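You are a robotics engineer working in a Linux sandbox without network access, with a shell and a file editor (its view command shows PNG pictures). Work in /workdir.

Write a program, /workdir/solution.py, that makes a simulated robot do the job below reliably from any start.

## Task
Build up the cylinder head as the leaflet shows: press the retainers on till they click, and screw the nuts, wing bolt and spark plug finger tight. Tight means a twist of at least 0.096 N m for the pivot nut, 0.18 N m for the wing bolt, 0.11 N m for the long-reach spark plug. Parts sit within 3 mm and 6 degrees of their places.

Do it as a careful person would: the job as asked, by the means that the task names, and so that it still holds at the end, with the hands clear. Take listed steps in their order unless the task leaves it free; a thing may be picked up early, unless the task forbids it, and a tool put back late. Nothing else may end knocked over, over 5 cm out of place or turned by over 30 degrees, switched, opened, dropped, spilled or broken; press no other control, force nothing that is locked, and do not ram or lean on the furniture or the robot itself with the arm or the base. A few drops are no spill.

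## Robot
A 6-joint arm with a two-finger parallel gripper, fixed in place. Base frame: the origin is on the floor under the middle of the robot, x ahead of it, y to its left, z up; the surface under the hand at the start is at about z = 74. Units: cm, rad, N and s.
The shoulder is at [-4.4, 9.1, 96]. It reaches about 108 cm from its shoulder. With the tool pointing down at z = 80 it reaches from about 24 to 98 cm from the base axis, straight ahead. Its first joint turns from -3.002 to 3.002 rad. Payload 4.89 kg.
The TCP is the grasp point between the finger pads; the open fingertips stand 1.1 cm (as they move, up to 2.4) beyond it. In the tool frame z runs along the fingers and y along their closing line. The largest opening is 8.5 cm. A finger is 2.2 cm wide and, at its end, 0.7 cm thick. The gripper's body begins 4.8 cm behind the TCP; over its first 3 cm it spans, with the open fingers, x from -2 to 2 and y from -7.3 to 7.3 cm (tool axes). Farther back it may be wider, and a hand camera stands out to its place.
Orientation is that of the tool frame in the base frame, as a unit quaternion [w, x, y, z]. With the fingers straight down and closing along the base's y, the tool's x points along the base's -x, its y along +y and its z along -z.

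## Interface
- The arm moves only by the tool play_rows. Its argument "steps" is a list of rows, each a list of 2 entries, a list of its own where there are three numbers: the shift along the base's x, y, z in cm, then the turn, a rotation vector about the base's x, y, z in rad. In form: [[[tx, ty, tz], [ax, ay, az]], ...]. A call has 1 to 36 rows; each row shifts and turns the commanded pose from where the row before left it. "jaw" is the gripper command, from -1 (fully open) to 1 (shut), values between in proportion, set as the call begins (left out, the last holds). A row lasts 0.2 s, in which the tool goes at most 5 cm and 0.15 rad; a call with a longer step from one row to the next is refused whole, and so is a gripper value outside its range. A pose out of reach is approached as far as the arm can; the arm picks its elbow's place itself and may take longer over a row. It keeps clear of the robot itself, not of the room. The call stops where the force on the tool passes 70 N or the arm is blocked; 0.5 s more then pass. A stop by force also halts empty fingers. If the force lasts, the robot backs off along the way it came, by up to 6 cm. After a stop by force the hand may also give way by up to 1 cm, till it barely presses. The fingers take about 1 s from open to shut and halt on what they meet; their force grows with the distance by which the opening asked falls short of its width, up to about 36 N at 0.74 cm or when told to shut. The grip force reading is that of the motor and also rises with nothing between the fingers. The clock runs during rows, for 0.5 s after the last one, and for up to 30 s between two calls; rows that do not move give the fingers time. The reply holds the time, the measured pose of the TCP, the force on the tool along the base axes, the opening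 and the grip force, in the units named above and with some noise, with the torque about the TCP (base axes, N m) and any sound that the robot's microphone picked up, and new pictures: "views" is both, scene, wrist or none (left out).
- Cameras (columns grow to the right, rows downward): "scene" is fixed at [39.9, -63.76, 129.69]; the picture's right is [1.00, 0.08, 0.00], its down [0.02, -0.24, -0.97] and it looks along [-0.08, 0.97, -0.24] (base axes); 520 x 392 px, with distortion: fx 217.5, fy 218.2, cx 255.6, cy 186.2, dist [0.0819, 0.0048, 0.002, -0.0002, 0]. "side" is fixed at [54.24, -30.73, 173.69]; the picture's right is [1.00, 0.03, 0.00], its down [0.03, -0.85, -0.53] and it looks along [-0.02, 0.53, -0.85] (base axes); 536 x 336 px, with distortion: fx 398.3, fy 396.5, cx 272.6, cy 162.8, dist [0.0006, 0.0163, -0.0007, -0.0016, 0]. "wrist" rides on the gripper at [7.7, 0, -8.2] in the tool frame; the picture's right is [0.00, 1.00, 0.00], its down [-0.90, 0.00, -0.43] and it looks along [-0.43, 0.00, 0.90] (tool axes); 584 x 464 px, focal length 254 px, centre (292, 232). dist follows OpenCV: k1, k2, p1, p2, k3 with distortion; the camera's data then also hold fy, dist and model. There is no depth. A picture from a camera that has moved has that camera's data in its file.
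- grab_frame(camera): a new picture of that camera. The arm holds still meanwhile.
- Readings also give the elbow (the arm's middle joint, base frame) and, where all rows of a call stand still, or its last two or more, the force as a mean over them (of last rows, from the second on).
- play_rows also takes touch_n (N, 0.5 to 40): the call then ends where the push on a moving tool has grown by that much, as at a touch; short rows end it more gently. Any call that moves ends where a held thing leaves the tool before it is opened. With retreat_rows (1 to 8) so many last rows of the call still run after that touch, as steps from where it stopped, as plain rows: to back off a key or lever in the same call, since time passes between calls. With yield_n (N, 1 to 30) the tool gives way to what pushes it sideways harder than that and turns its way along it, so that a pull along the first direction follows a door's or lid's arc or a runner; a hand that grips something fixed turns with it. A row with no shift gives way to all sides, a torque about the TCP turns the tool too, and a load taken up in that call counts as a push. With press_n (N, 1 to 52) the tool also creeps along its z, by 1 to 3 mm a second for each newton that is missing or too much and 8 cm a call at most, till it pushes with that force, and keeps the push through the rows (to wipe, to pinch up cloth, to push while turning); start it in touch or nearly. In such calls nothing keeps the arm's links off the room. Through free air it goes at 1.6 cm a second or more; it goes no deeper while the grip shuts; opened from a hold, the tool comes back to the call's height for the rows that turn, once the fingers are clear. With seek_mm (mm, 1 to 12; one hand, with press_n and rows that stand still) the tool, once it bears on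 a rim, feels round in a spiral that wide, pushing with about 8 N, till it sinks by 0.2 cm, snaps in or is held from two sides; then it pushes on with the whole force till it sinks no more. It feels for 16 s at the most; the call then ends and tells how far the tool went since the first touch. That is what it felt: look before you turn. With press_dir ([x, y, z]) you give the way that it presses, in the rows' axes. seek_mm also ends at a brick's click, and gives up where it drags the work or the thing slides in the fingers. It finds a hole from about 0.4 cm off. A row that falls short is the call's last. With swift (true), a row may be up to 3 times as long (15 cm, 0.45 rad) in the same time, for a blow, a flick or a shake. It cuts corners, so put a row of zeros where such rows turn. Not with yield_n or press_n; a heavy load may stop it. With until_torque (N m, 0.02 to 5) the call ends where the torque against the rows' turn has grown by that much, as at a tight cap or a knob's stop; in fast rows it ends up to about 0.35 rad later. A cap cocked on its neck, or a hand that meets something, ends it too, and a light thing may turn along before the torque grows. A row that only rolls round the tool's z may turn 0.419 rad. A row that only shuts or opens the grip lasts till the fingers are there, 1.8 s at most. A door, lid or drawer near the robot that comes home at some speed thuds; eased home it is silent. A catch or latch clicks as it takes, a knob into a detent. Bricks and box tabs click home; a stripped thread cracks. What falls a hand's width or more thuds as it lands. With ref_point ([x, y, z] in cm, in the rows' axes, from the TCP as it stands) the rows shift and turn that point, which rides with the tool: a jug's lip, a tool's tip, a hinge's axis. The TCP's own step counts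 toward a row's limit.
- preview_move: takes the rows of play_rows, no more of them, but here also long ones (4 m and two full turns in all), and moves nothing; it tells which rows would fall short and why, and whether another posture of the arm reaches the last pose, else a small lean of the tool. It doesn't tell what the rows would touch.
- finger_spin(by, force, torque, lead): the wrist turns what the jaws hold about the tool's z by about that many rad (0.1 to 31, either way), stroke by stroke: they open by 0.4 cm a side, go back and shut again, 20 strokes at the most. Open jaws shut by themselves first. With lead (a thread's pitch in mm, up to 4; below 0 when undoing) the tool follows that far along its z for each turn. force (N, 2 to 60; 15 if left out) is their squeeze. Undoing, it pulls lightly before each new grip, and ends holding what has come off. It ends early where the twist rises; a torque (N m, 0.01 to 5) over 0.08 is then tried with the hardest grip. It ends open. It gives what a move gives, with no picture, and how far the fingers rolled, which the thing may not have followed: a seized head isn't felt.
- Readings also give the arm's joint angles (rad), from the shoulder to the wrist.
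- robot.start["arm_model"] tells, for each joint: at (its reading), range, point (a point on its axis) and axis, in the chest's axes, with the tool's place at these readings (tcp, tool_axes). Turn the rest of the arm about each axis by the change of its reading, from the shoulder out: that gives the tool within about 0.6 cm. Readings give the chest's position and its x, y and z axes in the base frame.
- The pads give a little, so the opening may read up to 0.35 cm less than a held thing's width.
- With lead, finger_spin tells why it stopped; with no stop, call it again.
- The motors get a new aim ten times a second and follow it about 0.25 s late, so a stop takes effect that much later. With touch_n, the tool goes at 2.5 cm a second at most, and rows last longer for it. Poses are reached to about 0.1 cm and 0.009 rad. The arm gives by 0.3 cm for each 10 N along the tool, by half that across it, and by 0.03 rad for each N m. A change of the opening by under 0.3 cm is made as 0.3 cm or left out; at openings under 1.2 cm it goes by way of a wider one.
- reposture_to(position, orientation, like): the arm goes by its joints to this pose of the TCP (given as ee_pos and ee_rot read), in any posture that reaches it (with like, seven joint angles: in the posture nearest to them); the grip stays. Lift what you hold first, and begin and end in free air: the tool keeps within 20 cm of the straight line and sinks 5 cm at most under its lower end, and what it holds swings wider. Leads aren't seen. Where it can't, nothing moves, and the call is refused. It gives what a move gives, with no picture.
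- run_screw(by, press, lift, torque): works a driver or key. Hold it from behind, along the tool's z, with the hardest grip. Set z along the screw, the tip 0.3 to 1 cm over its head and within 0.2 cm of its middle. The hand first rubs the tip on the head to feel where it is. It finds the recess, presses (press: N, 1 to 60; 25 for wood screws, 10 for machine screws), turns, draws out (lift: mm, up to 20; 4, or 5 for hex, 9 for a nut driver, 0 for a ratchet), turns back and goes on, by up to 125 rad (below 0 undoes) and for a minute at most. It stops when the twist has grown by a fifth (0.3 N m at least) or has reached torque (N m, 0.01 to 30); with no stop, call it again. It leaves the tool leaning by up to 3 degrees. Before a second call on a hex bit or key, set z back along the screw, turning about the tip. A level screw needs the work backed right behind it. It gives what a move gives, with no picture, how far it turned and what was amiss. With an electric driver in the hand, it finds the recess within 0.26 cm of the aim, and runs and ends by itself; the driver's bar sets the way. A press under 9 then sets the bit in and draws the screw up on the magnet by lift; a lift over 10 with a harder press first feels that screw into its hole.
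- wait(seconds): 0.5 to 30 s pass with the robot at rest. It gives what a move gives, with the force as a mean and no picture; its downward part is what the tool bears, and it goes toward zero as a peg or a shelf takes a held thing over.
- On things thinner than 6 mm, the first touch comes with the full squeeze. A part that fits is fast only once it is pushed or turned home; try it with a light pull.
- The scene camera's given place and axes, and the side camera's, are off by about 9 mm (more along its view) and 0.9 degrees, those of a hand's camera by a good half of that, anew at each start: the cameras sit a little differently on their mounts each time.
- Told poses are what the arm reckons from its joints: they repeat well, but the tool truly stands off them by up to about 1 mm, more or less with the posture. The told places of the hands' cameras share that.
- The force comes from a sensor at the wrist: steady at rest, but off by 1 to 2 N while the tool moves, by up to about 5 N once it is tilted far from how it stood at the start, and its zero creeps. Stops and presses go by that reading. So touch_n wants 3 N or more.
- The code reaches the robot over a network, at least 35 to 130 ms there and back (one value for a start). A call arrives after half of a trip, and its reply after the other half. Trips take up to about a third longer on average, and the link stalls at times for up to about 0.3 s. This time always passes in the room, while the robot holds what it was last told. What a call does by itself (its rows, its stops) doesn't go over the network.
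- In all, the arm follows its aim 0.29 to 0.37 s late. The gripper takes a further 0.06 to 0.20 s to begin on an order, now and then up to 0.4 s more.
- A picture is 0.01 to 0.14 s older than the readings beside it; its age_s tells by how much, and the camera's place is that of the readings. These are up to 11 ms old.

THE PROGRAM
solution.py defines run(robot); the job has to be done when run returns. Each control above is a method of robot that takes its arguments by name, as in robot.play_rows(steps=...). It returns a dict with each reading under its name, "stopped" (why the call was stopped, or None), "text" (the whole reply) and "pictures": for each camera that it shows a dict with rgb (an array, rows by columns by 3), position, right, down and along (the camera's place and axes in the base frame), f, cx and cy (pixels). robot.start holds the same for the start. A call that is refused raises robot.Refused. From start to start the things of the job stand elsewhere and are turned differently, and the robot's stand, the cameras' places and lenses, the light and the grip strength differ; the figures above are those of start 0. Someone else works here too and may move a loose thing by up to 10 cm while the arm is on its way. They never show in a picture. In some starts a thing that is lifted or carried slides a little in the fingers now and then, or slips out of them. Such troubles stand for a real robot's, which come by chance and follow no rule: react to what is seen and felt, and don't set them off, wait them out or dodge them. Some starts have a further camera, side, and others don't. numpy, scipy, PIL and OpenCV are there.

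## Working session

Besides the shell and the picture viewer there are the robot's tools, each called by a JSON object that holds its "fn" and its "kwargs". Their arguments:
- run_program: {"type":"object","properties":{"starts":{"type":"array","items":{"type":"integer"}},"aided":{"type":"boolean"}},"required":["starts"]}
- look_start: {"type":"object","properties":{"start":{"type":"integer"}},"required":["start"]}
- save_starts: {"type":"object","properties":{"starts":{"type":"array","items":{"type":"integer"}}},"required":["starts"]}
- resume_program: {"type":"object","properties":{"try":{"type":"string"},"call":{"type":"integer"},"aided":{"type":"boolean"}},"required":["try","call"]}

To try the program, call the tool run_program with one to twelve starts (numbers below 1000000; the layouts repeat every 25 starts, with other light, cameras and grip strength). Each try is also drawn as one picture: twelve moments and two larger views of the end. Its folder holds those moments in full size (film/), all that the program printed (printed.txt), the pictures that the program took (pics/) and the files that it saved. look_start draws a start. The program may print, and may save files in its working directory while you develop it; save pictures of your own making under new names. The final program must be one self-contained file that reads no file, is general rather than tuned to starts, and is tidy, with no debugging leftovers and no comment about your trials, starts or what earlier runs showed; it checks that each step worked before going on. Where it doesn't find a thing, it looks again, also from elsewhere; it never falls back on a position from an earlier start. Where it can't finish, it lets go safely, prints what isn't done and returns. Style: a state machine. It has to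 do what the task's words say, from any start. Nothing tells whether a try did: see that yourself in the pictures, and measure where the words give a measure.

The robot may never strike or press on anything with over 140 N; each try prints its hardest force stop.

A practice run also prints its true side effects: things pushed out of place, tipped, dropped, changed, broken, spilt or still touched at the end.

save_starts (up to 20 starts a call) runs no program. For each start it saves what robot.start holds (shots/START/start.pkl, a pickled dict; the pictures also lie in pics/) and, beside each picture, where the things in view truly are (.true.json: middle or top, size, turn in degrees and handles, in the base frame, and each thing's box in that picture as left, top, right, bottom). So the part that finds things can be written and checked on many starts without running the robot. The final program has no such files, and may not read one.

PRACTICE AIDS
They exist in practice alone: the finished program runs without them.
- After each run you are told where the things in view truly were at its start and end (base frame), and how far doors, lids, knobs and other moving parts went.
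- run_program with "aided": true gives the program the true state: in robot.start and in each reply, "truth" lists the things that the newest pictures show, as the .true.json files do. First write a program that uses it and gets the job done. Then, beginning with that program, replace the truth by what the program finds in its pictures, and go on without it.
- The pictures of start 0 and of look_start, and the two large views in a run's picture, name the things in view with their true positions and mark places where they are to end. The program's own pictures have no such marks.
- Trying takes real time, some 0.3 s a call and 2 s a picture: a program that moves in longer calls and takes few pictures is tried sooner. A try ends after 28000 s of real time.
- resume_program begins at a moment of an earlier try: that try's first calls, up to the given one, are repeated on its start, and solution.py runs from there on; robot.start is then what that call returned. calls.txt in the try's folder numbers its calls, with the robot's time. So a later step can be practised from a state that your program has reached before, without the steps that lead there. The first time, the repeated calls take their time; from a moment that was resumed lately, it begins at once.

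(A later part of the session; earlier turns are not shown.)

```bash
cd /workdir && sed -n 15,95p src/40_planner.py
```

```text
LET_GO = 0.1
EASY = 2.5
# How the hand may stand to a part, in degrees. A slant is a lean over a lying part's top end, and
# comes with how awkward it is.
LEANS = (0, 12, -12, 24, -24, 36, -36, 48, 58)
ROLLS = (0, 12, -12, 22, -22, 32, -32)
SLANTS = {45: 0, 38: 0.5, 52: 0.5, 28: 2.6, 16: 3.5}


class Hold:
    """A way to take a part: a point between the pads and the closing line (None: any across its
    axis), both in the part's frame, the width there, how far the fingertips go past the point,
    their least height over the part's underside, the posture from which it is fitted so, and the
    end that the hand has to come from (1: the top, -1: the bottom, 0: either)."""

    def __init__(self, point, closing, width, depth=1.2, floor=0.15, fits=None, end=0):
        self.point, self.closing = np.array(point, float), closing
        self.width, self.depth, self.floor, self.fits, self.end = width, depth, floor, fits, end


HOLDS = {
    "spring": [Hold((0, 0, 1.8), None, 2.3, 0.75, fits="upright"), Hold((0, 0, 1.2), None, 2.3)],
    "retainer": [Hold((0, 0, 0.7), None, 2.35, 0.45, fits="upright"), Hold((0, 0, 0.6), None, 2.35)],
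    "nut": [Hold((0, 0, 0.7), heading(turn * DEG), 1.7, 0.5, fits="upright") for turn in (30, 90, 150)]
           + [Hold((0, 0, z), None, 1.96) for z in (0.85, 0.6)],
    "rod": [Hold((0, 0, 9.7), None, 0.6, 1.0, fits="upright"),
            Hold((0, 0, 8.8), None, 0.6, floor=0.05, fits="lying")]
           + [Hold((0, 0, z), None, 0.6, floor=0.05) for z in (5.25, 7, 3.5, 1.7, 0.4, 10)],
    "rocker": [Hold((0, 0, 0.8), (0, 1, 0), 1.9, 0.55, fits="upright"),
               Hold((0, 0, 0.7), (0, 1, 0), 1.9), Hold((0, 0, 0.7), (0, 0, 1), 1.35),
               Hold((0.05, 0, 0.95), (1, 0, 0), 6.35)],
    "gasket": [Hold((x, 0, 0.2), (1, 0, 0), 0.7, 0.3, -0.1, "upright") for x in (-5.03, 5.03)],
    "cover": [Hold((0, 0, 7.5), (1, 0, 0), 3.35, 0.65, fits="upright", end=1),
              Hold((0, 0, 7.5), (0, 1, 0), 4.6, 0.65, fits="upright", end=1)]
             + [Hold((x, y, 1.0), unit(np.array([x, y, 0])), 0.3, 1.0, end=-1)
                for x, y in ((5.1, 0), (-5.1, 0), (0, 5.5), (0, -5.5))],
    "bolt": [Hold((0, 0, 9.3), (1, 0, 0), 3.6, 0.8, fits="upright"),
             Hold((0, 0, 9.15), (1, 0, 0), 3.6, floor=0.1, fits="lying"),
             Hold((0, 0, 5.7), None, 0.6, floor=0.1, fits="lying"),
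             Hold((0, 0, 6.4), None, 0.6, floor=0.1), Hold((0, 0, 4.0), None, 0.6, floor=0.1)],
    "plug": [Hold((0, 0, 6.6), None, 1.15, 1.0, fits="upright"), Hold((0, 0, 6.0), None, 1.2, fits="lying"),
             Hold((0, 0, 5.5), None, 1.2), Hold((0, 0, 3.4), None, 2.4), Hold((0, 0, 0.7), None, 1.4),
             Hold((0, 0, 4.05), (0, 0, 1), 8.1)],
}


class Grasp:
    def __init__(self, pose, hold, opening, cost):
        self.pose, self.hold, self.opening, self.cost = pose, hold, opening, cost

    @property
    def release(self):
        """The opening that lets go of the part."""
        return min(self.hold.width + 0.7, MAX_OPENING)

    def centred(self, held):
        """The part's pose in the tool frame once the pads have closed on it."""
        if self.hold.closing is None:
            turn = swing(held[:3, 2], unit(held[:3, 2] * [1, 0, 1]))
        else:
            closing = held[:3, :3] @ self.hold.closing
            turn = swing(closing, np.sign(closing * [0, 1, 0]))
        point = apply(held, self.hold.point)
        return shifted(turned(held, turn, point), point * [0, -1, 0])


class Place:
    """Where a part is put: its pose at rest, the turn about the vertical after which it fits as
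    well, and how far above the pose it clears everything, has to find its way in, and may stop."""

    def __init__(self, name, pose, period, clear, entry, slack):
        self.name, self.pose = name, pose
        self.clear, self.entry, self.slack = clear, entry, slack
        self.poses = [turned(pose, yaw * UP, pose[:3, 3]) for yaw in np.arange(0, FULL - 0.01, period)]


class Planner:
    def __init__(self, arm, bench):
        self.arm, self.bench = arm, bench
        self.kinematics = arm.kinematics
```

```bash
cd /workdir && cat src/50_vision.py src/55_search.py
```

```text
# ---------------------------------------------------------------------------------------------
# Seeing
# ---------------------------------------------------------------------------------------------

# Brightness and two colour differences; the latter count for more, as shadows leave them alone.
OPPONENT = np.array([[1 / 3, 1 / 3, 1 / 3], [1.0, -1.0, 0.0], [0.35, 0.35, -0.7]], np.float32)


def gripper(opening):
    """The gripper's shape in the tool frame. It hides things; only its pads' edges are looked for."""
    tip, half = fingertip(opening), opening / 2
    spread = opening / MAX_OPENING

    def strip(depth, y0, y1):
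        return oblong(depth, (y1 - y0) / 2) + (0, (y0 + y1) / 2)

    face = np.vstack([oblong(1.1, 1.875, 0.5)[:8], oblong(1.1, 1.875)[2:]])
    solids = [prism(oblong(3.9, 5.5, 2), -9, -5.6, role="plain")]
    for yaw in (0, np.pi):
        finger = [prism(face, -half - 0.74, -half - 0.04, (0, tip - 1.875)).moved(ON_EDGE),
                  Solid(strip(0.9, half + 0.75, half + 1.9), strip(0.8, half + 0.75, half + 1.4),
                        tip - 3.8, tip - 0.7, "plain"),
                  Solid(strip(2.0, 0.4 + spread, 6.6), strip(1.5, half + 0.3, half + 2.8),
                        -6.5, tip - 4.2, "plain")]
        solids += [solid.moved(level(0, 0, 0, yaw)) for solid in finger]
    return Shape(solids)


def sample(image, pixels):
    """The image's values at any array of pixel positions."""
    flat = np.asarray(pixels, np.float32).reshape(-1, 2)
    padded = np.vstack([flat, np.zeros((-len(flat) % 512 + 512, 2), np.float32)]).reshape(-1, 512, 2)
    values = cv2.remap(image, padded, None, cv2.INTER_LINEAR)
    return values.reshape(-1, *image.shape[2:])[:len(flat)].reshape(*np.shape(pixels)[:-1], *image.shape[2:])


def edge_field(colour, noise):
    """At each pixel the edge's direction, doubled, as a vector that is near 1 long on a clear edge."""
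    gx, gy = (cv2.Sobel(colour, cv2.CV_32F, *order, scale=1 / 8) for order in ((1, 0), (0, 1)))
    xx, yy, xy = (gx * gx).sum(2), (gy * gy).sum(2), (gx * gy).sum(2)
    return np.dstack([xx - yy, 2 * xy]) / (xx + yy + noise ** 2)[..., None]


def doubled(normals):
    return np.stack([normals[..., 0] ** 2 - normals[..., 1] ** 2, 2 * normals[..., 0] * normals[..., 1]], -1)


def log_colour(colours):
    red, green, blue = np.log(colours.reshape(-1, 3) + 4.0).T
    return np.median([red - green, blue - green, (red + green + blue) / 3], 1)


class Camera:
    """How the wrist camera sits: as told, and how far it truly stands off that."""

    def __init__(self):
        self.offset = np.zeros(6)
        self.mounts = []

    def correction(self, offset=None):
        offset = self.offset if offset is None else offset
        return frame(rot(offset[3:]), offset[:3])

    @property
    def mount(self):
        mean = np.mean(self.mounts, 0)
        return frame(Rotation.from_matrix(mean[:3, :3]).as_matrix(), mean[:3, 3])


class View:
    """A picture of the wrist camera."""

    def __init__(self, camera, picture, tool, opening):
        axes = np.array([picture["right"], picture["down"], picture["along"]]).T
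        self.camera = camera
        self.told = frame(Rotation.from_matrix(axes).as_matrix(), picture["position"])
        camera.mounts.append(inverse(tool) @ self.told)
        self.tool = self.told @ inverse(camera.mount)
        self.gripper = Thing("gripper", self.tool, gripper(opening))
        self.rgb = np.ascontiguousarray(picture["rgb"], np.uint8)
        self.size = np.array(self.rgb.shape[1::-1])
        self.focal, self.centre = picture["f"], np.array([picture["cx"], picture["cy"]]) - 0.5
        self.colour = cv2.GaussianBlur(cv2.transform(self.rgb.astype(np.float32), OPPONENT), (0, 0), 0.8)
        slope = np.linalg.norm(np.diff(self.colour[:self.size[1] // 2], axis=1), axis=2)
        self.noise = np.float32(2.5 * np.median(slope))
        self.field = edge_field(self.colour, self.noise)
        self.usual = log_colour(self.rgb[:self.size[1] // 2:4, ::4])

    @property
    def pose(self):
        return self.told @ self.camera.correction()

    def project(self, points, pose=None):
        local = apply(inverse(self.pose if pose is None else pose), points)
        return self.centre + self.focal * local[..., :2] / np.maximum(local[..., 2:], 0.5)

    def inside(self, pixels, margin=4):
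        return ((pixels > margin) & (pixels < self.size - margin)).all(-1)

    def open_area(self, things=(), margin=5):
        """1 at the pixels that neither the gripper nor one of the things covers. The head's base
        plate counts as open, for parts may lie on it."""
        area = np.ones(self.rgb.shape[:2], np.uint8)
        for thing in [self.gripper, *things]:
            for corners in thing.shape.corners[thing.kind == "head":]:
                hull = cv2.convexHull(self.project(apply(thing.pose, corners)).astype(np.int32))
                cv2.fillConvexPoly(area, hull, 0)
        return cv2.erode(area, np.ones((margin, margin), np.uint8))

    def features(self):
        """Rays to the picture's distinct spots, and their descriptors."""
        sift = cv2.SIFT_create(1200, contrastThreshold=0.008, enable_precise_upscale=True)
        spots, descriptors = sift.detectAndCompute(cv2.cvtColor(self.rgb, cv2.COLOR_RGB2GRAY),
                                                   self.open_area(margin=21))
        pixels = np.array([spot.pt for spot in spots]).reshape(-1, 2)
        return unit(np.c_[(pixels - self.centre) / self.focal, np.ones(len(pixels))]), descriptors


class Outline:
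    """The edge points of a thing that one view should show, with their normals in the picture."""

    def __init__(self, thing, view, others):
        eye = view.pose[:3, 3]
        shown = thing.shape.outline(apply(inverse(thing.pose), eye))
        points = apply(thing.pose, thing.shape.edges[shown, 0])
        pixels = view.project(points)
        along = view.project(points + 0.01 * thing.shape.edges[shown, 1] @ thing.pose[:3, :3].T) - pixels
        length = 100 * np.linalg.norm(along, axis=1) * np.linalg.norm(points - eye, axis=1) / view.focal
        keep = view.inside(pixels) & (length > 0.3)
        sight = unit(eye - thing.middle)
        for other in [view.gripper, *others]:
            aside = np.linalg.norm(np.cross(other.middle - thing.middle, sight))
            if other is not thing and keep.any() and aside < other.shape.radius + thing.shape.radius:
                keep[keep] = ~other.hides(points[keep], eye)
        self.view, self.index = view, shown[keep]
        self.share = keep.mean() if len(keep) else 0.0
        self.points, self.weights = thing.shape.edges[self.index, 0], np.minimum(length[keep], 1)
        self.normals = unit(along[keep])[:, ::-1] * (1, -1)

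    def agreement(self, poses):
        """For each pose of the thing, how well each point lies on an edge of its direction."""
        pixels = self.view.project(apply_each(poses, self.points))
        return (sample(self.view.field, pixels) * doubled(self.normals)).sum(-1)

    def nearest_edges(self, pose, reach):
        """For each point the place along its normal where the picture has an edge, and its weight."""
        pixels = self.view.project(apply(pose, self.points))
        steps = np.arange(-reach - 1, reach + 1.01, 0.5)
        across = pixels[:, None] + steps[:, None] * self.normals[:, None]
        sideways = (self.normals[:, ::-1] * (1, -1))[:, None]
        profile = sum(sample(self.view.colour, across + k * sideways) for k in (-1, 0, 1)) / 3
        slope = np.linalg.norm(profile[:, 2:] - profile[:, :-2], axis=2)
        middle = slope[:, 1:-1]
        peaks = np.where((middle >= slope[:, :-2]) & (middle >= slope[:, 2:]), middle, 0)
        merit = peaks / (peaks + 2 * self.view.noise) * np.exp(-0.5 * (steps[2:-2] / reach) ** 2)
        best, rows = merit.argmax(1), np.arange(len(pixels))
        before, peak, after = (slope[rows, best + k] for k in range(3))
        offset = steps[best + 2] + 0.25 * (before - after) / np.minimum(before - 2 * peak + after, -1e-6)
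        strength = peaks[rows, best] ** 2
        return ((pixels * self.normals).sum(1) + np.where(strength > 0, offset, 0),
                strength / (strength + (2 * self.view.noise) ** 2))


class Doubt:
    """How far a pose may be off: spreads along and about three axes through a pivot."""

    def __init__(self, pose, pivot, shift, turn, axes=np.eye(3)):
        self.pose, self.pivot = pose, pivot
        self.shifts, self.turns = axes * np.asarray(shift, float), axes * np.asarray(turn, float)

    def poses(self, amounts):
        """The poses that are off by so many spreads, six numbers to a row."""
        turn = Rotation.from_rotvec(amounts[:, 3:] @ self.turns.T).as_matrix()
        poses = np.tile(np.eye(4), (len(amounts), 1, 1))
        poses[:, :3, :3] = turn @ self.pose[:3, :3]
        poses[:, :3, 3] = self.pivot + turn @ (self.pose[:3, 3] - self.pivot) + amounts[:, :3] @ self.shifts.T
        return poses


def outlines(thing, views, others):
    found = [Outline(thing, view, others) for view in views]
    return [outline for outline in found if len(outline.points) >= 8]


def likeness(seen, poses):
    """For each pose, how well the views show the outlines there: 0 by chance, 1 at best."""
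    if not seen:
        return np.zeros(len(poses))
    return np.average(np.hstack([outline.agreement(poses) for outline in seen]), 1,
                      np.hstack([outline.weights for outline in seen]))


def fit(thing, views, others, doubt, tries=400):
    """Moves the thing, within the doubt, to where its edges lie on those of the pictures.
    Gives its likeness there."""
    amounts, scatter = np.zeros(6), 1.0
    random = np.random.default_rng(0)
    for _ in range(3):
        thing.pose = doubt.poses(amounts[None])[0]
        seen = outlines(thing, views, others)
        if not seen:
            return 0.0
        trials = amounts + np.vstack([np.zeros(6), scatter * random.normal(size=(tries, 6))])
        amounts = trials[np.argmax(likeness(seen, doubt.poses(trials)) - 0.003 * (trials ** 2).sum(1))]
        scatter *= 0.4
    for reach in (3.0, 2.0, 1.5, 1.5):
        thing.pose = doubt.poses(amounts[None])[0]
        seen = outlines(thing, views, others)
        if not seen:
            return 0.0
        targets, weights = np.hstack([outline.nearest_edges(thing.pose, reach) for outline in seen])
        for _ in range(3):
            poses = doubt.poses(amounts + np.vstack([np.zeros(6), 0.01 * np.eye(6)]))
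            places = np.hstack([(outline.view.project(apply_each(poses, outline.points)) * outline.normals).sum(-1)
                                for outline in seen])
            error, slopes = targets - places[0], (places[1:] - places[0]) / 0.01
            weighted = slopes * weights / (1 + (error / (0.35 * reach)) ** 2)
            amounts = amounts + np.linalg.solve(weighted @ slopes.T + 4 * np.eye(6), weighted @ error - 4 * amounts)
    thing.pose = doubt.poses(amounts[None])[0]
    return likeness(seen, thing.pose[None])[0]


def calibrate(camera, views):
    """Finds how the camera truly sits from spots that several views share. Gives the table's height."""
    features = [view.features() for view in views]
    pairs = []
    for (a, (rays_a, keys_a)), (b, (rays_b, keys_b)) in itertools.combinations(zip(views, features), 2):
        if 4 < gap(a.told, b.told) < 45 and min(len(rays_a), len(rays_b)) > 2:
            pairs += [(a.told, rays_a[best.queryIdx], b.told, rays_b[best.trainIdx])
                      for best, second in cv2.BFMatcher().knnMatch(keys_a, keys_b, k=2)
                      if best.distance < 0.72 * second.distance]
    if len(pairs) < 40:
        return None
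    told_a, rays_a, told_b, rays_b = map(np.array, zip(*pairs))
    axes = camera.mount[:3, :3]
    *across_tool, along_tool = axes @ camera.offset[:3]

    def widened(free):
        """The whole offset; its part along the tool does not show in pictures and stays as it is."""
        return np.r_[np.r_[free[:2], along_tool] @ axes, free[2:]]

    def sights(offset):
        a, b = told_a @ camera.correction(offset), told_b @ camera.correction(offset)
        return (a[:, :3, 3], np.einsum("nij,nj->ni", a[:, :3, :3], rays_a),
                b[:, :3, 3], np.einsum("nij,nj->ni", b[:, :3, :3], rays_b))

    def misses(offset):
        eye_a, a, eye_b, b = sights(offset)
        across_a, across_b = np.cross(unit(eye_b - eye_a), a), np.cross(unit(eye_b - eye_a), b)
        miss = (across_a * b).sum(1) / np.sqrt((across_a ** 2 + across_b ** 2).sum(1) + 1e-6)
        return np.r_[views[0].focal * miss, offset * np.repeat([0.6, 30], 3)]

    free = np.r_[across_tool, camera.offset[3:]]
    for scale in (4, 1.5, 0.5):
        free = least_squares(lambda free: misses(widened(free)), free, loss="cauchy", f_scale=scale,
                             x_scale=[1, 1, 0.02, 0.02, 0.02]).x
    camera.offset = widened(free)
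    eye_a, a, eye_b, b = sights(camera.offset)
    normal = np.cross(a, b)
    good = (abs(misses(camera.offset)[:-6]) < 1) & (np.linalg.norm(normal, axis=1) > 0.15)
    ranges = (np.cross(eye_b - eye_a, b) * normal).sum(1)[good] / (normal ** 2).sum(1)[good]
    heights = eye_a[good, 2] + ranges * a[good, 2]
    if len(heights) < 20:
        return None
    support = np.exp(-((heights[:, None] - heights) / 0.25) ** 2).sum(1)
    return float(np.median(heights[abs(heights - heights[support.argmax()]) < 0.3]))


class Chart:
    """The views' edges laid onto level planes over a square of the table, to search things on."""

    def __init__(self, views, table, centre, half, cell, known=()):
        self.table, self.cell = table, cell
        self.count = fft.next_fast_len(int(2 * half / cell))
        self.corner = np.asarray(centre[:2]) - cell * self.count / 2
        self.views = [(view, view.open_area(known).astype(np.float32)) for view in views]
        self.spectra = {}

    def spectrum(self, height):
        if height not in self.spectra:
            total = np.zeros((self.count, self.count, 2), np.float32)
            weights = np.full((self.count, self.count), 0.02, np.float32)
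            steps = self.cell * np.arange(self.count, dtype=np.float32)
            for view, area in self.views:
                back = inverse(view.pose)
                origin = apply(back, [*self.corner, self.table + height])
                plane = np.c_[back[:3, :2] * self.cell, origin]
                lens = np.array([[view.focal, 0, view.centre[0]], [0, view.focal, view.centre[1]], [0, 0, 1]])
                colour, shown = (cv2.warpPerspective(image, lens @ plane, weights.shape,
                                                     flags=cv2.INTER_LINEAR | cv2.WARP_INVERSE_MAP)
                                 for image in (view.colour, area))
                x, y, z = (view.pose[:3, 3] - [*self.corner, self.table + height]).astype(np.float32)
                squared = (steps - x) ** 2 + (steps[:, None] - y) ** 2 + z ** 2
                weight = cv2.erode(shown, None) * (z ** 2 / squared) ** 2 * (900 / squared)
                weight *= origin[2] + back[2, 0] * steps + back[2, 1] * steps[:, None] > 1
                total += weight[..., None] * edge_field(colour, view.noise * view.focal * self.cell / np.sqrt(squared))
                weights += weight
            field = cv2.GaussianBlur(total / weights[..., None], (0, 0), 0.6)
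            self.spectra[height] = fft.fft2(field[..., 0] + 1j * field[..., 1])
        return self.spectra[height]

    def search(self, kind, rest, period, count):
        """The likeliest poses of a thing that rests so, turned any way about the vertical."""
        shape = SHAPES[kind]
        rest = shifted(rest, -apply(rest, shape.middle) * [1, 1, 0])
        edges = shape.edges[shape.outline(apply(inverse(rest), 500 * UP))]
        points, directions = apply(rest, edges[:, 0]), edges[:, 1] @ rest[:3, :3].T
        grade = 1.5 * self.cell
        heights = np.round(np.round(points[:, 2] / grade) * grade, 2)
        useful = np.hypot(directions[:, 0], directions[:, 1]) > 0.5
        layers = sorted(set(heights), key=lambda height: -(useful & (heights == height)).sum())[:3]
        useful &= np.isin(heights, layers)
        places = (points[:, 0] + 1j * points[:, 1]) / self.cell
        phases = -np.exp(2j * np.arctan2(directions[:, 1], directions[:, 0])) / useful.sum()
        best = np.zeros((self.count, self.count), np.float32)
        yaws = np.zeros_like(best)
        turns = max(1, int(period * abs(places).max() / 2))
        for yaw in np.arange(turns) * period / turns:
            product = 0
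            for height in layers:
                chosen = useful & (heights == height)
                cells = np.round(places[chosen] * np.exp(1j * yaw))
                kernel = np.zeros(best.shape, np.complex64)
                np.add.at(kernel, (cells.imag.astype(int), cells.real.astype(int)), phases[chosen] * np.exp(2j * yaw))
                product = product + self.spectrum(height) * fft.fft2(kernel).conj()
            match = fft.ifft2(product).real
            yaws[match > best] = yaw
            np.maximum(best, match, out=best)
        reach = int(0.9 / self.cell) * 2 + 3
        rows, columns = np.nonzero((best == cv2.dilate(best, np.ones((reach, reach)))) & (best > 0.1))
        order = np.argsort(-best[rows, columns])[:count]
        return [level(*(self.corner + self.cell * np.array([column, row])), self.table, yaws[row, column]) @ rest
                for row, column in zip(rows[order], columns[order])]


# How things rest, each with the turn after which it looks the same: first as they are laid out,
# then as they may lie after a fall.
RESTS = {
    "head": [(STANDING, FULL)],
    "rack": [(STANDING, FULL)],
    "leaflet": [(frame(rot([0, -LEAFLET_SLOPE, 0])), FULL)],
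    "cover": [(STANDING, np.pi), (overturned("cover"), np.pi), (lying("cover"), FULL), (lying("cover", 90 * DEG), FULL)],
    "gasket": [(level(0, 0, STAND_HEIGHT), np.pi), (STANDING, np.pi)],
    "spring": [(STANDING, 0), (lying("spring"), np.pi)],
    "retainer": [(STANDING, 0), (overturned("retainer"), 0), (lying("retainer"), FULL)],
    "nut": [(STANDING, 60 * DEG), (lying("nut"), np.pi)],
    "rocker": [(STANDING, FULL), (lying("rocker", 90 * DEG), FULL)],
    "rod": [(lying("rod"), np.pi)],
    "bolt": [(lying("bolt", 90 * DEG), FULL), (lying("bolt", 90 * DEG, 0.65), FULL)],
    "plug": [(lying("plug"), FULL), (lying("plug", lift=0.65), FULL)],
}
# Each thing's colour against the bench's: the logarithms of red over green, of blue over green,
# and of the brightness.
STEEL = (-0.1, 0.12, 0.0)
TINTS = {
    "head": (-0.11, 0.14, -0.2), "rack": (-0.29, 0.41, -0.1), "leaflet": (-0.15, 0.18, 0.5),
    "cover": (0.71, 0.12, -0.4), "gasket": (0.2, -0.11, -0.2), "spring": (-0.38, -0.16, -0.3),
    "retainer": (0.02, 0.07, -0.75), "rocker": (0.02, -0.22, -0.2), "nut": STEEL, "rod": STEEL,
    "bolt": STEEL, "plug": STEEL,
}


def tint(thing, seen):
    """The thing's colour just inside its edges, against the picture's usual colour."""
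    tints = []
    for outline in seen:
        point, _, first, second = thing.shape.edges[outline.index].transpose(1, 0, 2)
        inner = np.vstack([point + 0.22 * way for way in (-unit(first + second), unit(first - second))])
        inner = inner[thing.shape.contains(inner)]
        if len(inner):
            view = outline.view
            colours = sample(view.rgb, view.project(apply(thing.pose, inner)))
            tints.append(log_colour(colours) - view.usual)
    return np.median(tints, 0) if tints else np.full(3, 9.0)
```

```bash
cd /workdir && cat src/57_change.py src/58_eyes.py
```

```text
class Change:
    """Where a view differs from one taken before from the same place, apart from things that are
    known to have moved, and the view with no edges elsewhere."""

    def __init__(self, before, stock, view, bench):
        ground = [(x, y, 25) for x in (-9, 9) for y in (-9, 9)]
        mapping = cv2.getPerspectiveTransform(*(each.project(apply(view.pose, ground)).astype(np.float32)
                                                for each in (before, view)))
        old = cv2.warpPerspective(before.colour, mapping, tuple(view.size), borderMode=cv2.BORDER_REPLICATE)
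        old *= np.median(view.colour[..., 0]) / np.median(old[..., 0])
        excess = np.maximum(view.colour - cv2.dilate(old, None), cv2.erode(old, None) - view.colour).clip(0)
        moved = [thing for these, those in ((stock, bench.things), (bench.things, stock)) for thing in these
                 if not any(other.kind == thing.kind and np.linalg.norm(other.middle - thing.middle) < 0.7
                            for other in those)]
        self.valid = view.open_area(moved)
        differs = (np.linalg.norm(excess, axis=2) > 6 + 2 * view.noise).astype(np.uint8)
        differs = cv2.morphologyEx(differs, cv2.MORPH_CLOSE, np.ones((7, 7), np.uint8))
        self.mask = cv2.dilate(differs, None) * self.valid
        self.view = copy.copy(view)
        self.view.field = view.field * cv2.dilate(self.mask, None)[..., None]


def changed_space(changes, bench, corner, cell, counts):
    """A grid of cells, true where most of the views that see the cell show a change."""
    cells = np.indices(counts, np.float32).reshape(3, -1).T
    votes = np.zeros(len(cells), np.uint8)
    for change in changes:
        votes += sample(change.mask, change.view.project(corner + cell * cells))
    index = np.flatnonzero(votes >= 2)
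    index = index[bench.distance(corner + cell * cells[index], bench.unseen, 1.0) > -0.4]
    points = corner + cell * cells[index]
    marked, seen = np.zeros((2, len(points)))
    for change in changes:
        pixels = change.view.project(points)
        sees = sample(change.valid, pixels) > 0
        for thing in bench.things:
            sees[sees] = ~thing.hides(points[sees], change.view.pose[:3, 3])
        marked, seen = marked + sees * sample(change.mask, pixels), seen + sees
    space = np.zeros(len(cells), bool)
    space[index] = marked > 0.6 * seen + 0.5
    return space.reshape(counts)


def poses_filling(kind, space, corner, cell, count):
    """Poses, of any orientation, in which a thing lies as far as can be inside the true cells."""
    random = np.random.default_rng(0)
    shape, apart = SHAPES[kind], distance_transform_edt(~space) * cell
    points = random.uniform(-shape.radius, shape.radius, (200000, 3)) + shape.middle
    points = points[shape.distance(points) < 0][:60] - shape.middle

    def fill(turns, middles, blur):
        places = (points @ turns.transpose(0, 2, 1) + middles[:, None] - corner) / cell
        index = np.clip(np.round(places), 0, np.array(space.shape) - 1).astype(int)
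        return (1 / (1 + (apart[tuple(index.T)] / blur) ** 2)).mean(0) - (places[..., 2] < -1).mean(1)

    turns = Rotation.random(20000, random).as_matrix()
    turns[::2] = (Rotation.from_rotvec(random.uniform(0, FULL, (10000, 1)) * UP).as_matrix()
                  @ random.choice([rest[:3, :3] for rest, _ in RESTS[kind]], 10000))
    middles = (corner + cell * random.choice(np.argwhere(space), 20000)
               - np.einsum("nij,nj->ni", turns, random.choice(points, 20000)))
    results = []
    for k in np.argsort(-fill(turns, middles, 0.2 * shape.radius))[:3 * count]:
        turn, middle = turns[k], middles[k]
        for spread in np.geomspace(0.25, 0.03, 8):
            steps = np.vstack([np.zeros(6), random.normal(0, spread, (150, 6))])
            trials = Rotation.from_rotvec(steps[:, :3]).as_matrix() @ turn, middle + 0.6 * shape.radius * steps[:, 3:]
            scores = fill(*trials, 0.2 + spread * shape.radius)
            turn, middle = (each[scores.argmax()] for each in trials)
        results.append((scores.max(), frame(turn, middle - turn @ shape.middle)))
    return [pose for _, pose in sorted(results, key=lambda result: -result[0])[:count]]


# Turns about its own axis, in degrees, after which a thing looks much the same.
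TWINS = {"head": (90, 180, 270), "rack": (180,), "cover": (90,), "gasket": (90,), "rocker": (180,),
         "nut": (20, 40), "bolt": (30, 60, 90, 120, 150), "plug": (30,)}
# The least merit of a true find.
MERITS = {"head": 0.45, "rack": 0.45, "leaflet": 0.4, "cover": 0.35, "gasket": 0.25, "spring": 0.15,
          "retainer": 0.25, "nut": 0.12, "rocker": 0.22, "rod": 0.25, "bolt": 0.22, "plug": 0.2}


def resting(thing, spread):
    """The doubt about a thing that stands or lies on something."""
    axis = thing.pose[:3, 2]
    if thing.askew:
        return Doubt(thing.pose, thing.middle, [spread] * 3, [min(0.25, 1.5 * spread / thing.shape.radius)] * 3)
    if thing.kind == "leaflet":
        return Doubt(thing.pose, thing.pose[:3, 3], (2 * spread, 2 * spread, 0.2), (0, 0.03, 0.1 * spread),
                     rot(azimuth(axis) * UP))
    if thing.kind in SHAFTS and not thing.on_its_side:
        return Doubt(thing.pose, thing.pose[:3, 3], (0.05, 0.05, 0.1), (0.025, 0.025, 0.15 * (thing.kind != "rod")))
    yaw = min(0.15, 1.2 * spread / thing.shape.radius)
    if thing.on_its_side:
        return Doubt(thing.pose, thing.middle, (spread, spread, 0.2), (0.15, 0.06, yaw), rot(azimuth(axis) * UP))
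    return Doubt(thing.pose, thing.middle, (spread, spread, 0.04),
                 (0, 0, 0 if thing.kind in ("spring", "retainer") else yaw))


def lying_flat(thing, table):
    """The doubt about a thing on its side, if nothing but the table is under it."""
    axes = rot(azimuth(thing.pose[:3, 2]) * UP)
    pose = frame(axes, table * UP) @ lying(thing.kind, thing.roll)
    pose = shifted(pose, (thing.middle - apply(pose, thing.shape.middle)) * [1, 1, 0])
    return Doubt(pose, apply(pose, thing.shape.middle), (0.1, 0.1, 0.02), (0.05, 0.001, 0.02), axes)


class Eyes:
    """Takes pictures with the wrist camera and finds things in them."""

    def __init__(self, arm, bench):
        self.arm, self.bench = arm, bench
        self.camera = Camera()

    def snap(self):
        picture = self.arm.picture()
        return View(self.camera, picture, self.arm.pose, self.arm.width)

    def best_views(self, thing, views, count=5):
        """The nearest views that show most of the thing."""
        def distance(view):
            return np.linalg.norm(view.pose[:3, 3] - thing.middle)

        views = sorted((view for view in views if view.inside(view.project(thing.middle), 0)), key=distance)
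        seen = outlines(thing, views[:2 * count], self.bench.things)
        seen.sort(key=lambda outline: distance(outline.view) / outline.share)
        return [outline.view for outline in seen[:count]]

    def settle(self, thing, views, spread, twins=False):
        """Fits a thing at rest, if asked also turned to its look-alike poses. Gives its likeness."""
        starts = [thing.pose]
        if twins:
            starts += [thing.pose @ level(0, 0, 0, turn * DEG) for turn in TWINS.get(thing.kind, ())]
            if thing.kind in ("bolt", "plug") and not thing.upright:
                starts += [turned(pose, np.pi * UP, thing.middle) for pose in starts]
        results = []
        for thing.pose in starts:
            results.append((fit(thing, views, self.bench.things, resting(thing, spread)), thing.pose))
        best, pose = max(results, key=lambda result: result[0])
        thing.pose = pose
        if twins and thing.on_its_side and thing.kind in SHAFTS and not thing.askew:
            flat = fit(thing, views, self.bench.things, lying_flat(thing, self.bench.table))
            if flat < 0.8 * best:
                thing.pose = pose
        return best

    def merit(self, thing, views):
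        """How sure it is that the thing stands there, by its edges and its colour. Steel mirrors
        what it lies on, so colour counts for less if that is not the table."""
        seen = outlines(thing, views, self.bench.things)
        if len(seen) < 2:
            return 0.0
        merit = likeness(seen, thing.pose[None])[0]
        if thing.kind != "head":
            spread = np.array([0.16, 0.16, 0.6]) * (2.5 if thing.askew else 1)
            merit *= np.exp(-0.5 * (((tint(thing, seen) - TINTS[thing.kind]) / spread) ** 2).sum())
        return merit

    def find(self, kinds, views, centre, half, cell, fallen=False):
        """Searches a square of the table for one thing for each entry of kinds, and adds those that
        it finds to the bench. Gives them."""
        if not kinds:
            return []
        chart = Chart(views, self.bench.table, centre, half, cell, self.bench.things)
        candidates = []
        for kind in sorted(set(kinds)):
            for rest, period in RESTS[kind][:None if fallen else 1]:
                for pose in chart.search(kind, rest, period, 3 + 3 * kinds.count(kind)):
                    thing = Thing(kind, pose)
                    close = self.best_views(thing, views)
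                    self.settle(thing, close, 1.2 * cell)
                    candidates.append((self.merit(thing, close) / MERITS[kind], thing, close))
        wanted, found = list(kinds), []
        for merit, thing, close in sorted(candidates, key=lambda entry: -entry[0] * entry[1].shape.radius ** 0.5):
            if merit > 1 and thing.kind in wanted and (thing.kind == "leaflet" or self.bench.admits(thing)):
                self.settle(thing, close, cell, twins=True)
                wanted.remove(thing.kind)
                found.append(thing)
                self.bench.things.append(thing)
        return found

    def find_askew(self, kind, changes, centre):
        """Adds to the bench a thing that has fallen near the point and may lie anyhow, on anything."""
        cell, counts = 0.35, (150, 150, 80)
        corner = np.r_[centre[:2] - cell * counts[0] / 2, self.bench.table + 0.15]
        space = changed_space(changes, self.bench, corner, cell, counts)
        candidates = []
        for pose in poses_filling(kind, space, corner, cell, 24) if space.any() else ():
            thing = Thing(kind, pose, askew=True)
            close = self.best_views(thing, [change.view for change in changes])
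            self.settle(thing, close, 0.3)
            candidates.append((self.merit(thing, close) * self.bench.admits(thing), thing))
        merit, thing = max(candidates, key=lambda entry: entry[0], default=(0, None))
        if merit > 0.22:
            self.bench.things.append(thing)

    def identify(self, part, views):
        """Tries every way in which a part may lie about where it seems to be. Gives its likeness."""
        bench, kind = self.bench, part.kind
        others = [thing for thing in bench.things if thing is not part]
        starts = [(part.pose, part.askew), (part.pose, True)]
        for ground in {bench.table, part.bottom if part.bottom > bench.table + 0.3 else bench.table}:
            chart = Chart(views, ground, part.middle, 2 * part.shape.radius + 3, 0.08 + 0.02 * part.shape.radius)
            starts += [(pose, askew) for rest, period in RESTS[kind] for pose in chart.search(kind, rest, period, 2)
                       for askew in {ground > bench.table, kind in SHAFTS or ground > bench.table}]
        results = []
        for part.pose, part.askew in starts:
            score = self.settle(part, views, 0.25, twins=True) - 0.05 * part.askew
            if bench.admits(part):
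                results.append((score * (len(outlines(part, views, others)) > 1), part.pose, part.askew))
        score, part.pose, part.askew = max(results, key=lambda result: result[0], default=(0, *starts[0]))
        if kind in REVERSIBLE and part.pose[2, 2] < 0:
            part.pose = turned(part.pose, np.pi * part.pose[:3, 0], apply(part.pose, part.shape.middle * UP))
        if part.pose[2, 2] > np.cos(5 * DEG):
            part.askew = False
            if kind not in SHAFTS:
                part.pose = turned(part.pose, swing(part.pose[:3, 2], UP), part.middle)
        elif bench.room_round(part) < 0.15:
            part.askew = True
        return score

    def review(self, views):
        """Takes off the bench the loose things that the views no longer show."""
        for thing in [thing for thing in self.bench.things if thing.kind in (*NAMES, "rack") and not thing.fitted]:
            close = self.best_views(thing, views)
            if len(close) > 1 and self.settle(thing, close, 0.2) < 0.2:
                self.bench.things.remove(thing)

    def find_at(self, thing, views):
        """Adds the thing to the bench if the views show it about where its pose is."""
        close = self.best_views(thing, views)
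        self.settle(thing, close, 0.2, twins=True)
        if self.merit(thing, close) > MERITS[thing.kind]:
            self.bench.things.append(thing)

    def confirm(self, thing, views):
        """Fits a thing to close views. Tells whether the newest of them shows it there."""
        self.settle(thing, views, 0.25, twins=True)
        return likeness(outlines(thing, views[-1:], self.bench.things), thing.pose[None])[0] > 0.2

    def in_hand(self, part, held, hold, shaken):
        """The pose of the held part in the tool frame, as a picture shows it now. It is taken to
        have slid or swivelled in the fingers only if it fits clearly better so."""
        view = self.snap()
        start, axes = view.tool @ held, view.tool[:3, :3]
        point = apply(start, hold.point)
        doubts = [(0.0, Doubt(start, point, (0.07, 0.04, 0.07), (0.006, 0.008, 0.006), axes))]
        for way in {tuple(np.round(way, 1)) for way in (axes[:, 2], -UP)}:
            way = unit(np.array(way))
            doubts += [(0.06, Doubt(shifted(start, slide * way), point + slide * way, (0.08, 0.04, 0.2),
                                    (0.008, 0.02, 0.008), rot(swing(axes[:, 2], way)) @ axes))
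                       for slide in (-0.5, 0.4, 0.9)]
        if shaken or part.kind != "rod":
            doubts.append((0.1, Doubt(start, point, (0.3, 0.04, 0.3), (0.008, 0.08, 0.008), axes)))
        seen, results = Thing(part.kind, start), []
        for handicap, doubt in doubts:
            results.append((fit(seen, [view], [], doubt, 800) - handicap, seen.pose))
        return inverse(view.tool) @ max(results, key=lambda result: result[0])[1]

    def inspect(self, part, views, starts):
        """Fits a part that has been put on, from each of some poses. Gives its best likeness."""
        yaw = 0.15 if part.kind in ("nut", "bolt", "plug") else 0.05 * (part.kind in TWINS)
        results = []
        for part.pose in starts:
            doubt = Doubt(part.pose, part.middle, (0.15, 0.15, 0.2), (0.02, 0.02, yaw))
            results.append((fit(part, views, self.bench.things, doubt), part.pose))
        best, part.pose = max(results, key=lambda result: result[0])
        return best

    def raise_bench(self, rise):
        """Corrects the height of all that was seen, and the camera's place along the tool."""
        self.camera.offset[:3] -= rise * self.camera.mount[2, :3]
        self.bench.table += rise
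        for thing in self.bench.things:
            thing.pose = shifted(thing.pose, rise * UP)
```

```bash
cd /workdir && sed -n 1,300p src/60_job.py
```

```text
# ---------------------------------------------------------------------------------------------
# The job
# ---------------------------------------------------------------------------------------------

TABLE_GUESS = 74.0
ANY_WAY = 15 * DEG
STROKE_END = 2.7
# Where a part is tried, along the fingers' closing line and across it, till it finds its way in.
PROBES = [(0, 0), (0, 0.16), (0, -0.16), (0.14, 0), (-0.14, 0), (0, 0.33), (0, -0.33),
          (0.16, 0.2), (-0.16, -0.2), (0.16, -0.2), (-0.16, 0.2), (0, 0.5), (0, -0.5)]
MOST_SETBACKS = 16


class Step:
    """A part and its place on the head. Its foot clears everything at 'clear', has to find its way
    in at 'entry', comes to rest at 'rests' (or up to 'slack' higher) and is home at 'ends'."""

    def __init__(self, kind, at, clear, entry, rests, slack, ends, period=ANY_WAY):
        self.kind, self.at, self.period = kind, at, period
        self.clear, self.entry, self.rests, self.slack, self.ends = clear, entry, rests, slack, ends


STEPS = (
    [Step("spring", (VALVE_X, y), STUD_TOP, 13.5, 10.03, 2.0, 10.03) for y in SIDES]
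    + [Step("retainer", (VALVE_X, y), STUD_TOP, 13.5, 12.2, 0.7, 12.13) for y in SIDES]
    + [Step("rod", (SOCKET_X, y), STUD_TOP, 10.6, 3.45, 3.0, 3.45) for y in SIDES]
    + [Step("rocker", (0, y), STUD_TOP, STUD_TOP, 13.6, 1.2, 13.6, FULL) for y in SIDES]
    + [Step("nut", (0, y), STUD_TOP, STUD_TOP, 15.65, 0.5, 15.0) for y in SIDES]
    + [Step("gasket", (0, 0), 16.3, 11.0, 10.9, 0.5, 10.03, np.pi),
       Step("cover", (0, 0), 16.3, 10.9, 10.3, 0.28, 10.3, np.pi),
       Step("bolt", (0, 0), 18.4, 18.4, 11.4, 0.4, 10.75),
       Step("plug", PLUG_HOLE, 8.5, 8.5, 7.15, 0.6, 6.55)])
LARGE = ("head", "rack", "cover", "gasket")


class Wrench:
    """How the fingers turn a threaded part: their tips' height over the table, the part's width
    there, their opening between strokes, the turn of a stroke, the most strokes, the twist to end
    at, the turn after which they fit the part again, their tilt, and how far they follow the part
    down per stroke."""

    def __init__(self, tips, width, opening, stroke, strokes, twist, period=ANY_WAY, tilt=0.0, sink=0.0):
        self.tips, self.width, self.opening = tips, width, opening
        self.stroke, self.strokes, self.twist = stroke, strokes, twist
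        self.period, self.tilt, self.sink = period, tilt, sink


# The plug is run down by its insulator and tightened by its hexagon, which is close to the cover.
WRENCHES = {
    "nut": [Wrench(15.3, 1.7, 2.8, 300 * DEG, 13, 0.22, 60 * DEG)],
    "bolt": [Wrench(19.62, 0.4, 4.6, 180 * DEG, 19, 0.34, np.pi, sink=0.06)],
    "plug": [Wrench(12.75, 1.1, 2.1, 305 * DEG, 7, 0.07),
             Wrench(9.5, 2.1, 3.2, 56 * DEG, 6, 0.25, tilt=12 * DEG)],
}

# Where the camera looks down from, in the head's frame, and how the hand is turned there.
SURVEY_HEIGHT = 30.0
INSPECTION_HEIGHT = 26.0
ALL_ROUND = (-135, -45, 45, 135)
SURVEY_SPOTS = ([(x, y, 0) for x, row in ((-25, (15, -15, -40)), (-5, (-40, -15, 15)), (12, (15, -15, -40)))
                 for y in row]
                + [(10, -50, 90), (10, -28, 90), (10, -8, 90), (10, 18, -90),
                   (-15, 18, -90), (-15, -8, -90), (-15, -28, -90), (-15, -48, 90)])
HEAD_SPOTS = [(-14, -2, 0), (0, 14, -90), (13, 3, -135), (13, -7, 135), (0, -19, 90)]
OUTER_SPOTS = [(-45, 25, 0), (-45, -15, 0), (-45, -55, 0), (-10, -68, 45), (-10, 42, -45)]
WORK_AREA = ((-3, -15, 0), 52)


class State(enum.Enum):
    ORIENT = enum.auto()
    SURVEY = enum.auto()
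    CHOOSE = enum.auto()
    SEARCH = enum.auto()
    EXAMINE = enum.auto()
    LOOK = enum.auto()
    FETCH = enum.auto()
    PUT = enum.auto()
    FASTEN = enum.auto()
    CHECK = enum.auto()
    RECOVER = enum.auto()
    SET_DOWN = enum.auto()
    FINISH = enum.auto()
    DONE = enum.auto()


class Job:
    """The state machine. Each state is the method of its name, and gives the next state."""

    def __init__(self, robot):
        self.arm = Arm(robot)
        self.bench = Bench(TABLE_GUESS)
        self.planner = Planner(self.arm, self.bench)
        self.eyes = Eyes(self.arm, self.bench)
        self.steps = list(STEPS)
        self.views, self.bench_record, self.head_record = [], [], []
        self.part = self.grasp = self.place = self.held = self.lost = None
        self.fast = False
        self.setback, self.setbacks, self.fumbles = None, 0, 0
        self.resume = State.ORIENT

    def run(self):
        state = State.ORIENT
        while state is not State.DONE:
            try:
                state = getattr(self, state.name.lower())()
            except Setback as setback:
                self.setback, self.setbacks = setback, self.setbacks + 1
                state = State.RECOVER if self.setbacks < MOST_SETBACKS + 3 else State.FINISH

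    # ----- Moving and looking -----

    def travel(self, goal, opening=MAX_OPENING):
        self.arm.play(self.planner.route(goal, opening), rest=1, jaw=self.arm.jaw(opening))

    def carry(self, goal):
        load = apply(self.held, self.part.points())
        self.arm.play(self.planner.route(goal, self.arm.width, [self.part], load), rest=1)

    def look_from(self, pose, opening=MAX_OPENING):
        self.travel(pose, opening)
        return self.eyes.snap()

    def look_from_all(self, poses):
        """Views from those of the poses that there is a way to."""
        views = []
        for pose in poses:
            with contextlib.suppress(NoWay):
                views.append(self.look_from(pose))
        if not views:
            raise Setback("there is no room to look from")
        return views

    def over(self, part):
        """The point from where the camera sees a part well."""
        return np.r_[part.middle[:2], part.top + 15 + 0.8 * part.shape.radius]

    def tour(self, origin, spots):
        """Views from over those of the spots that the camera can get to."""
        yaw = azimuth(origin[:3, 0])
        return self.look_from_all(
            self.planner.viewpoint(apply(origin, (x, y, SURVEY_HEIGHT)), yaw + turn * DEG) for x, y, turn in spots)

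    def look_round(self, point, rolls):
        """Views with the hand straight over a point and the camera on several sides of it."""
        straight = self.arm.kinematics.solve([frame(hand(0), point)])[2][0]
        rolls = sorted(rolls, reverse=self.arm.roll > 0)
        return self.look_from_all(frame(hand(straight - roll * DEG), point) for roll in rolls)

    def record(self, views):
        """The views, each with the things as they stand in it."""
        stock = [Thing(thing.kind, thing.pose) for thing in self.bench.things]
        return [(view, stock) for view in views]

    def missing(self):
        """The kinds of the things that the job needs and whose places are not known."""
        needed = collections.Counter([step.kind for step in STEPS] + ["head", "rack"])
        return list((needed - collections.Counter(thing.kind for thing in self.bench.things)).elements())

    def take_stock(self, kinds, views, centre, half, fallen=True):
        """Adds to the bench those things of the kinds that the views show."""
        bench, eyes = self.bench, self.eyes
        eyes.find([kind for kind in kinds if kind in LARGE], views, centre, half, 0.35, fallen)
        if bench.all("gasket") and not bench.all("stand"):
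            bench.things.append(Thing("stand", shifted(bench.all("gasket")[0].pose, -STAND_HEIGHT * UP)))
        for kind in SHAFTS:
            for place in self.rack_holes(kind):
                if kind in kinds and kind in self.missing():
                    eyes.find_at(Thing(kind, place.pose), views)
        small = [kind for kind in self.missing() if kind in kinds and kind not in LARGE]
        eyes.find(small, views, centre, half, 0.18, fallen)

    def feel_table(self):
        """Touches the table lightly, as pictures leave its height open by a centimetre or so.
        Two spots have to agree, for something may have been put down on one of them."""
        rises = []
        for spot in self.planner.free_spots(2.0, self.arm.pose[:3, 3]):
            touching = frame(hand(azimuth(spot)), spot + fingertip(1.0) * UP)
            self.travel(shifted(touching, 7 * UP), 1.0)
            if self.arm.feel(shifted(touching, (min(rises, default=2.2) + 0.8) * UP), 0.4):
                self.arm.slide(APPROACH * UP)
                continue
            if self.arm.feel(shifted(touching, -3 * UP)):
                rises.append(self.arm.pose[2, 3] - touching[2, 3])
            self.arm.slide(APPROACH * UP)
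            lowest = sorted(rises)[:2]
            if len(lowest) == 2 and lowest[1] - lowest[0] < 0.2:
                self.eyes.raise_bench(np.mean(lowest))
                return
        raise Setback("the table is not where the pictures show it")

    # ----- Places -----

    def seat(self):
        """The place of the present step's part."""
        step = self.steps[0]
        pose = self.bench.head.pose @ level(*step.at, step.rests)
        if step.kind == "bolt":
            pose[:2, 3] = apply(self.bench.all("cover")[0].pose, (0, 0, 8))[:2]
        return Place("seat", pose, step.period, step.clear - step.rests, step.entry - step.rests, step.slack)

    def rack_holes(self, kind):
        """The rack's free holes for a part of that kind."""
        foot = 1.1 if kind == "plug" else 0.0
        poses = [rack.pose @ level(*at, foot) for rack in self.bench.all("rack") for at in RACK_HOLES.get(kind, ())]
        return [Place("rack", pose, ANY_WAY, 3 - foot, 3 - foot, 0.8) for pose in poses
                if all(gap(pose, other.pose) > 0.6 or not other.upright for other in self.bench.all(kind))]

    def plan(self):
        """Chooses a grasp, and where to bring the part with it: to its seat if that can be done,
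        else into the rack or to a spot on the table from where it can."""
        planner, part = self.planner, self.part
        goals = [self.seat()] + ([] if part.upright else self.rack_holes(part.kind))
        found = planner.choose(part, planner.easy_grasps(part), goals)
        for least in (LEAST_ROOM, BRUSHING):
            grasps = [] if found else planner.grasps(part, False, least)
            found = (found or planner.choose_rest(part, grasps, goals)
                     or planner.choose(part, planner.grasps(part, True, least), goals)
                     or planner.choose_rest(part, grasps, goals, righting=False))
        if found is None:
            raise Setback(f"the {NAMES[part.kind]} cannot be taken where it is")
        self.grasp, self.place = found

    # ----- States -----

    def orient(self):
        """Looks over the bench from high up till it has found the head and the leaflet behind it."""
        arm, bench, eyes = self.arm, self.bench, self.eyes
        first, height = azimuth(arm.pose[:3, 3]), max(arm.pose[2, 3], TABLE_GUESS + 38)
        further = sorted(np.arange(-60, 61, 30) * DEG, key=lambda bearing: abs(bearing - first))
        self.views = [eyes.snap()]
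        for bearing in [first] + further[1:]:
            side = -DEG if bearing > 0 else DEG
            self.views += [self.look_from(frame(hand(bearing + side * yaw),
                                                radius * heading(bearing + side * aside) + height * UP))
                           for radius, aside, yaw in ((55, 0, 0), (70, 10, 60))]
            bench.things = []
            bench.table = calibrate(eyes.camera, self.views) or TABLE_GUESS
            if (eyes.find(["head"], self.views, 65 * heading(bearing), 50, 0.4)
                    and eyes.find(["leaflet"], self.views, bench.head.middle, 60, 0.7)):
                head, leaflet = bench.things
                head.pose = max((head.pose @ level(0, 0, 0, k * np.pi / 2) for k in range(4)),
                                key=lambda pose: pose[:3, 0] @ leaflet.pose[:3, 0])
                return State.SURVEY
        raise Setback("the cylinder head was not found")

    def survey(self):
        """Looks at the whole work area, learns how the camera sits, and finds all things."""
        bench, eyes = self.bench, self.eyes
        head, leaflet = bench.things
        views = self.tour(head.pose, SURVEY_SPOTS)
        close = self.look_round(apply(head.pose, (0, 0, STUD_TOP + 6)), ALL_ROUND)
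        table = calibrate(eyes.camera, self.views + views + close) or bench.table
        leaflet.pose, bench.table = shifted(leaflet.pose, (table - bench.table) * UP), table
        eyes.settle(leaflet, eyes.best_views(leaflet, self.views + views), 1.0)
        self.views, bench.things = [], [leaflet]
        self.take_stock(self.missing(), views + close, apply(head.pose, WORK_AREA[0]), WORK_AREA[1], False)
        if not bench.all("head"):
            raise Setback("the cylinder head was not found")
        eyes.settle(bench.head, close, 0.1)
        bench.outline_area()
        self.feel_table()
        self.bench_record = self.record(views)
        self.head_record = self.record(self.look_round(apply(head.pose, INSPECTION_HEIGHT * UP), ALL_ROUND))
        self.resume, self.setbacks = State.CHOOSE, 0
        return State.SEARCH if self.missing() else State.CHOOSE

    def choose(self):
        """Takes the nearest part for the leaflet's next step."""
        self.resume = State.CHOOSE
        if not self.steps or self.setbacks >= MOST_SETBACKS:
            return State.FINISH
        parts = self.bench.loose(self.steps[0].kind)
        if not parts:
            return State.SEARCH
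        if self.part not in parts:
            self.part = min(parts, key=lambda part: gap(part.pose, self.bench.head.pose))
        return State.LOOK

    def search(self):
        """Looks over the work area for what is missing. A lost part may lie on anything, so for it
        earlier pictures are taken again to see what has changed."""
        bench, eyes, kind = self.bench, self.eyes, self.steps[0].kind
        centre, half = apply(bench.head.pose, WORK_AREA[0]), WORK_AREA[1]
        spot, self.lost, self.resume = self.lost, None, State.CHOOSE
        if spot is None:
            spots = SURVEY_SPOTS + HEAD_SPOTS + OUTER_SPOTS * (self.setbacks > 1)
            views = self.tour(bench.head.pose @ level(*(3 * heading(2.4 * self.setbacks))), spots)
            half += 18 * (self.setbacks > 1)
        else:
            record = self.bench_record + self.head_record
            views = self.look_from_all(before.tool for before, _ in record
                                       if self.planner.clearance([before.tool], MAX_OPENING)[0] > 1)
        eyes.review(views)
        known = bench.all(kind)
        if spot is not None:
            self.take_stock([other for other in self.missing() if other != kind], views, centre, half)
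            changes = [Change(*min(record, key=lambda entry: abs(entry[0].tool - view.tool).sum()), view, bench)
                       for view in views]
```

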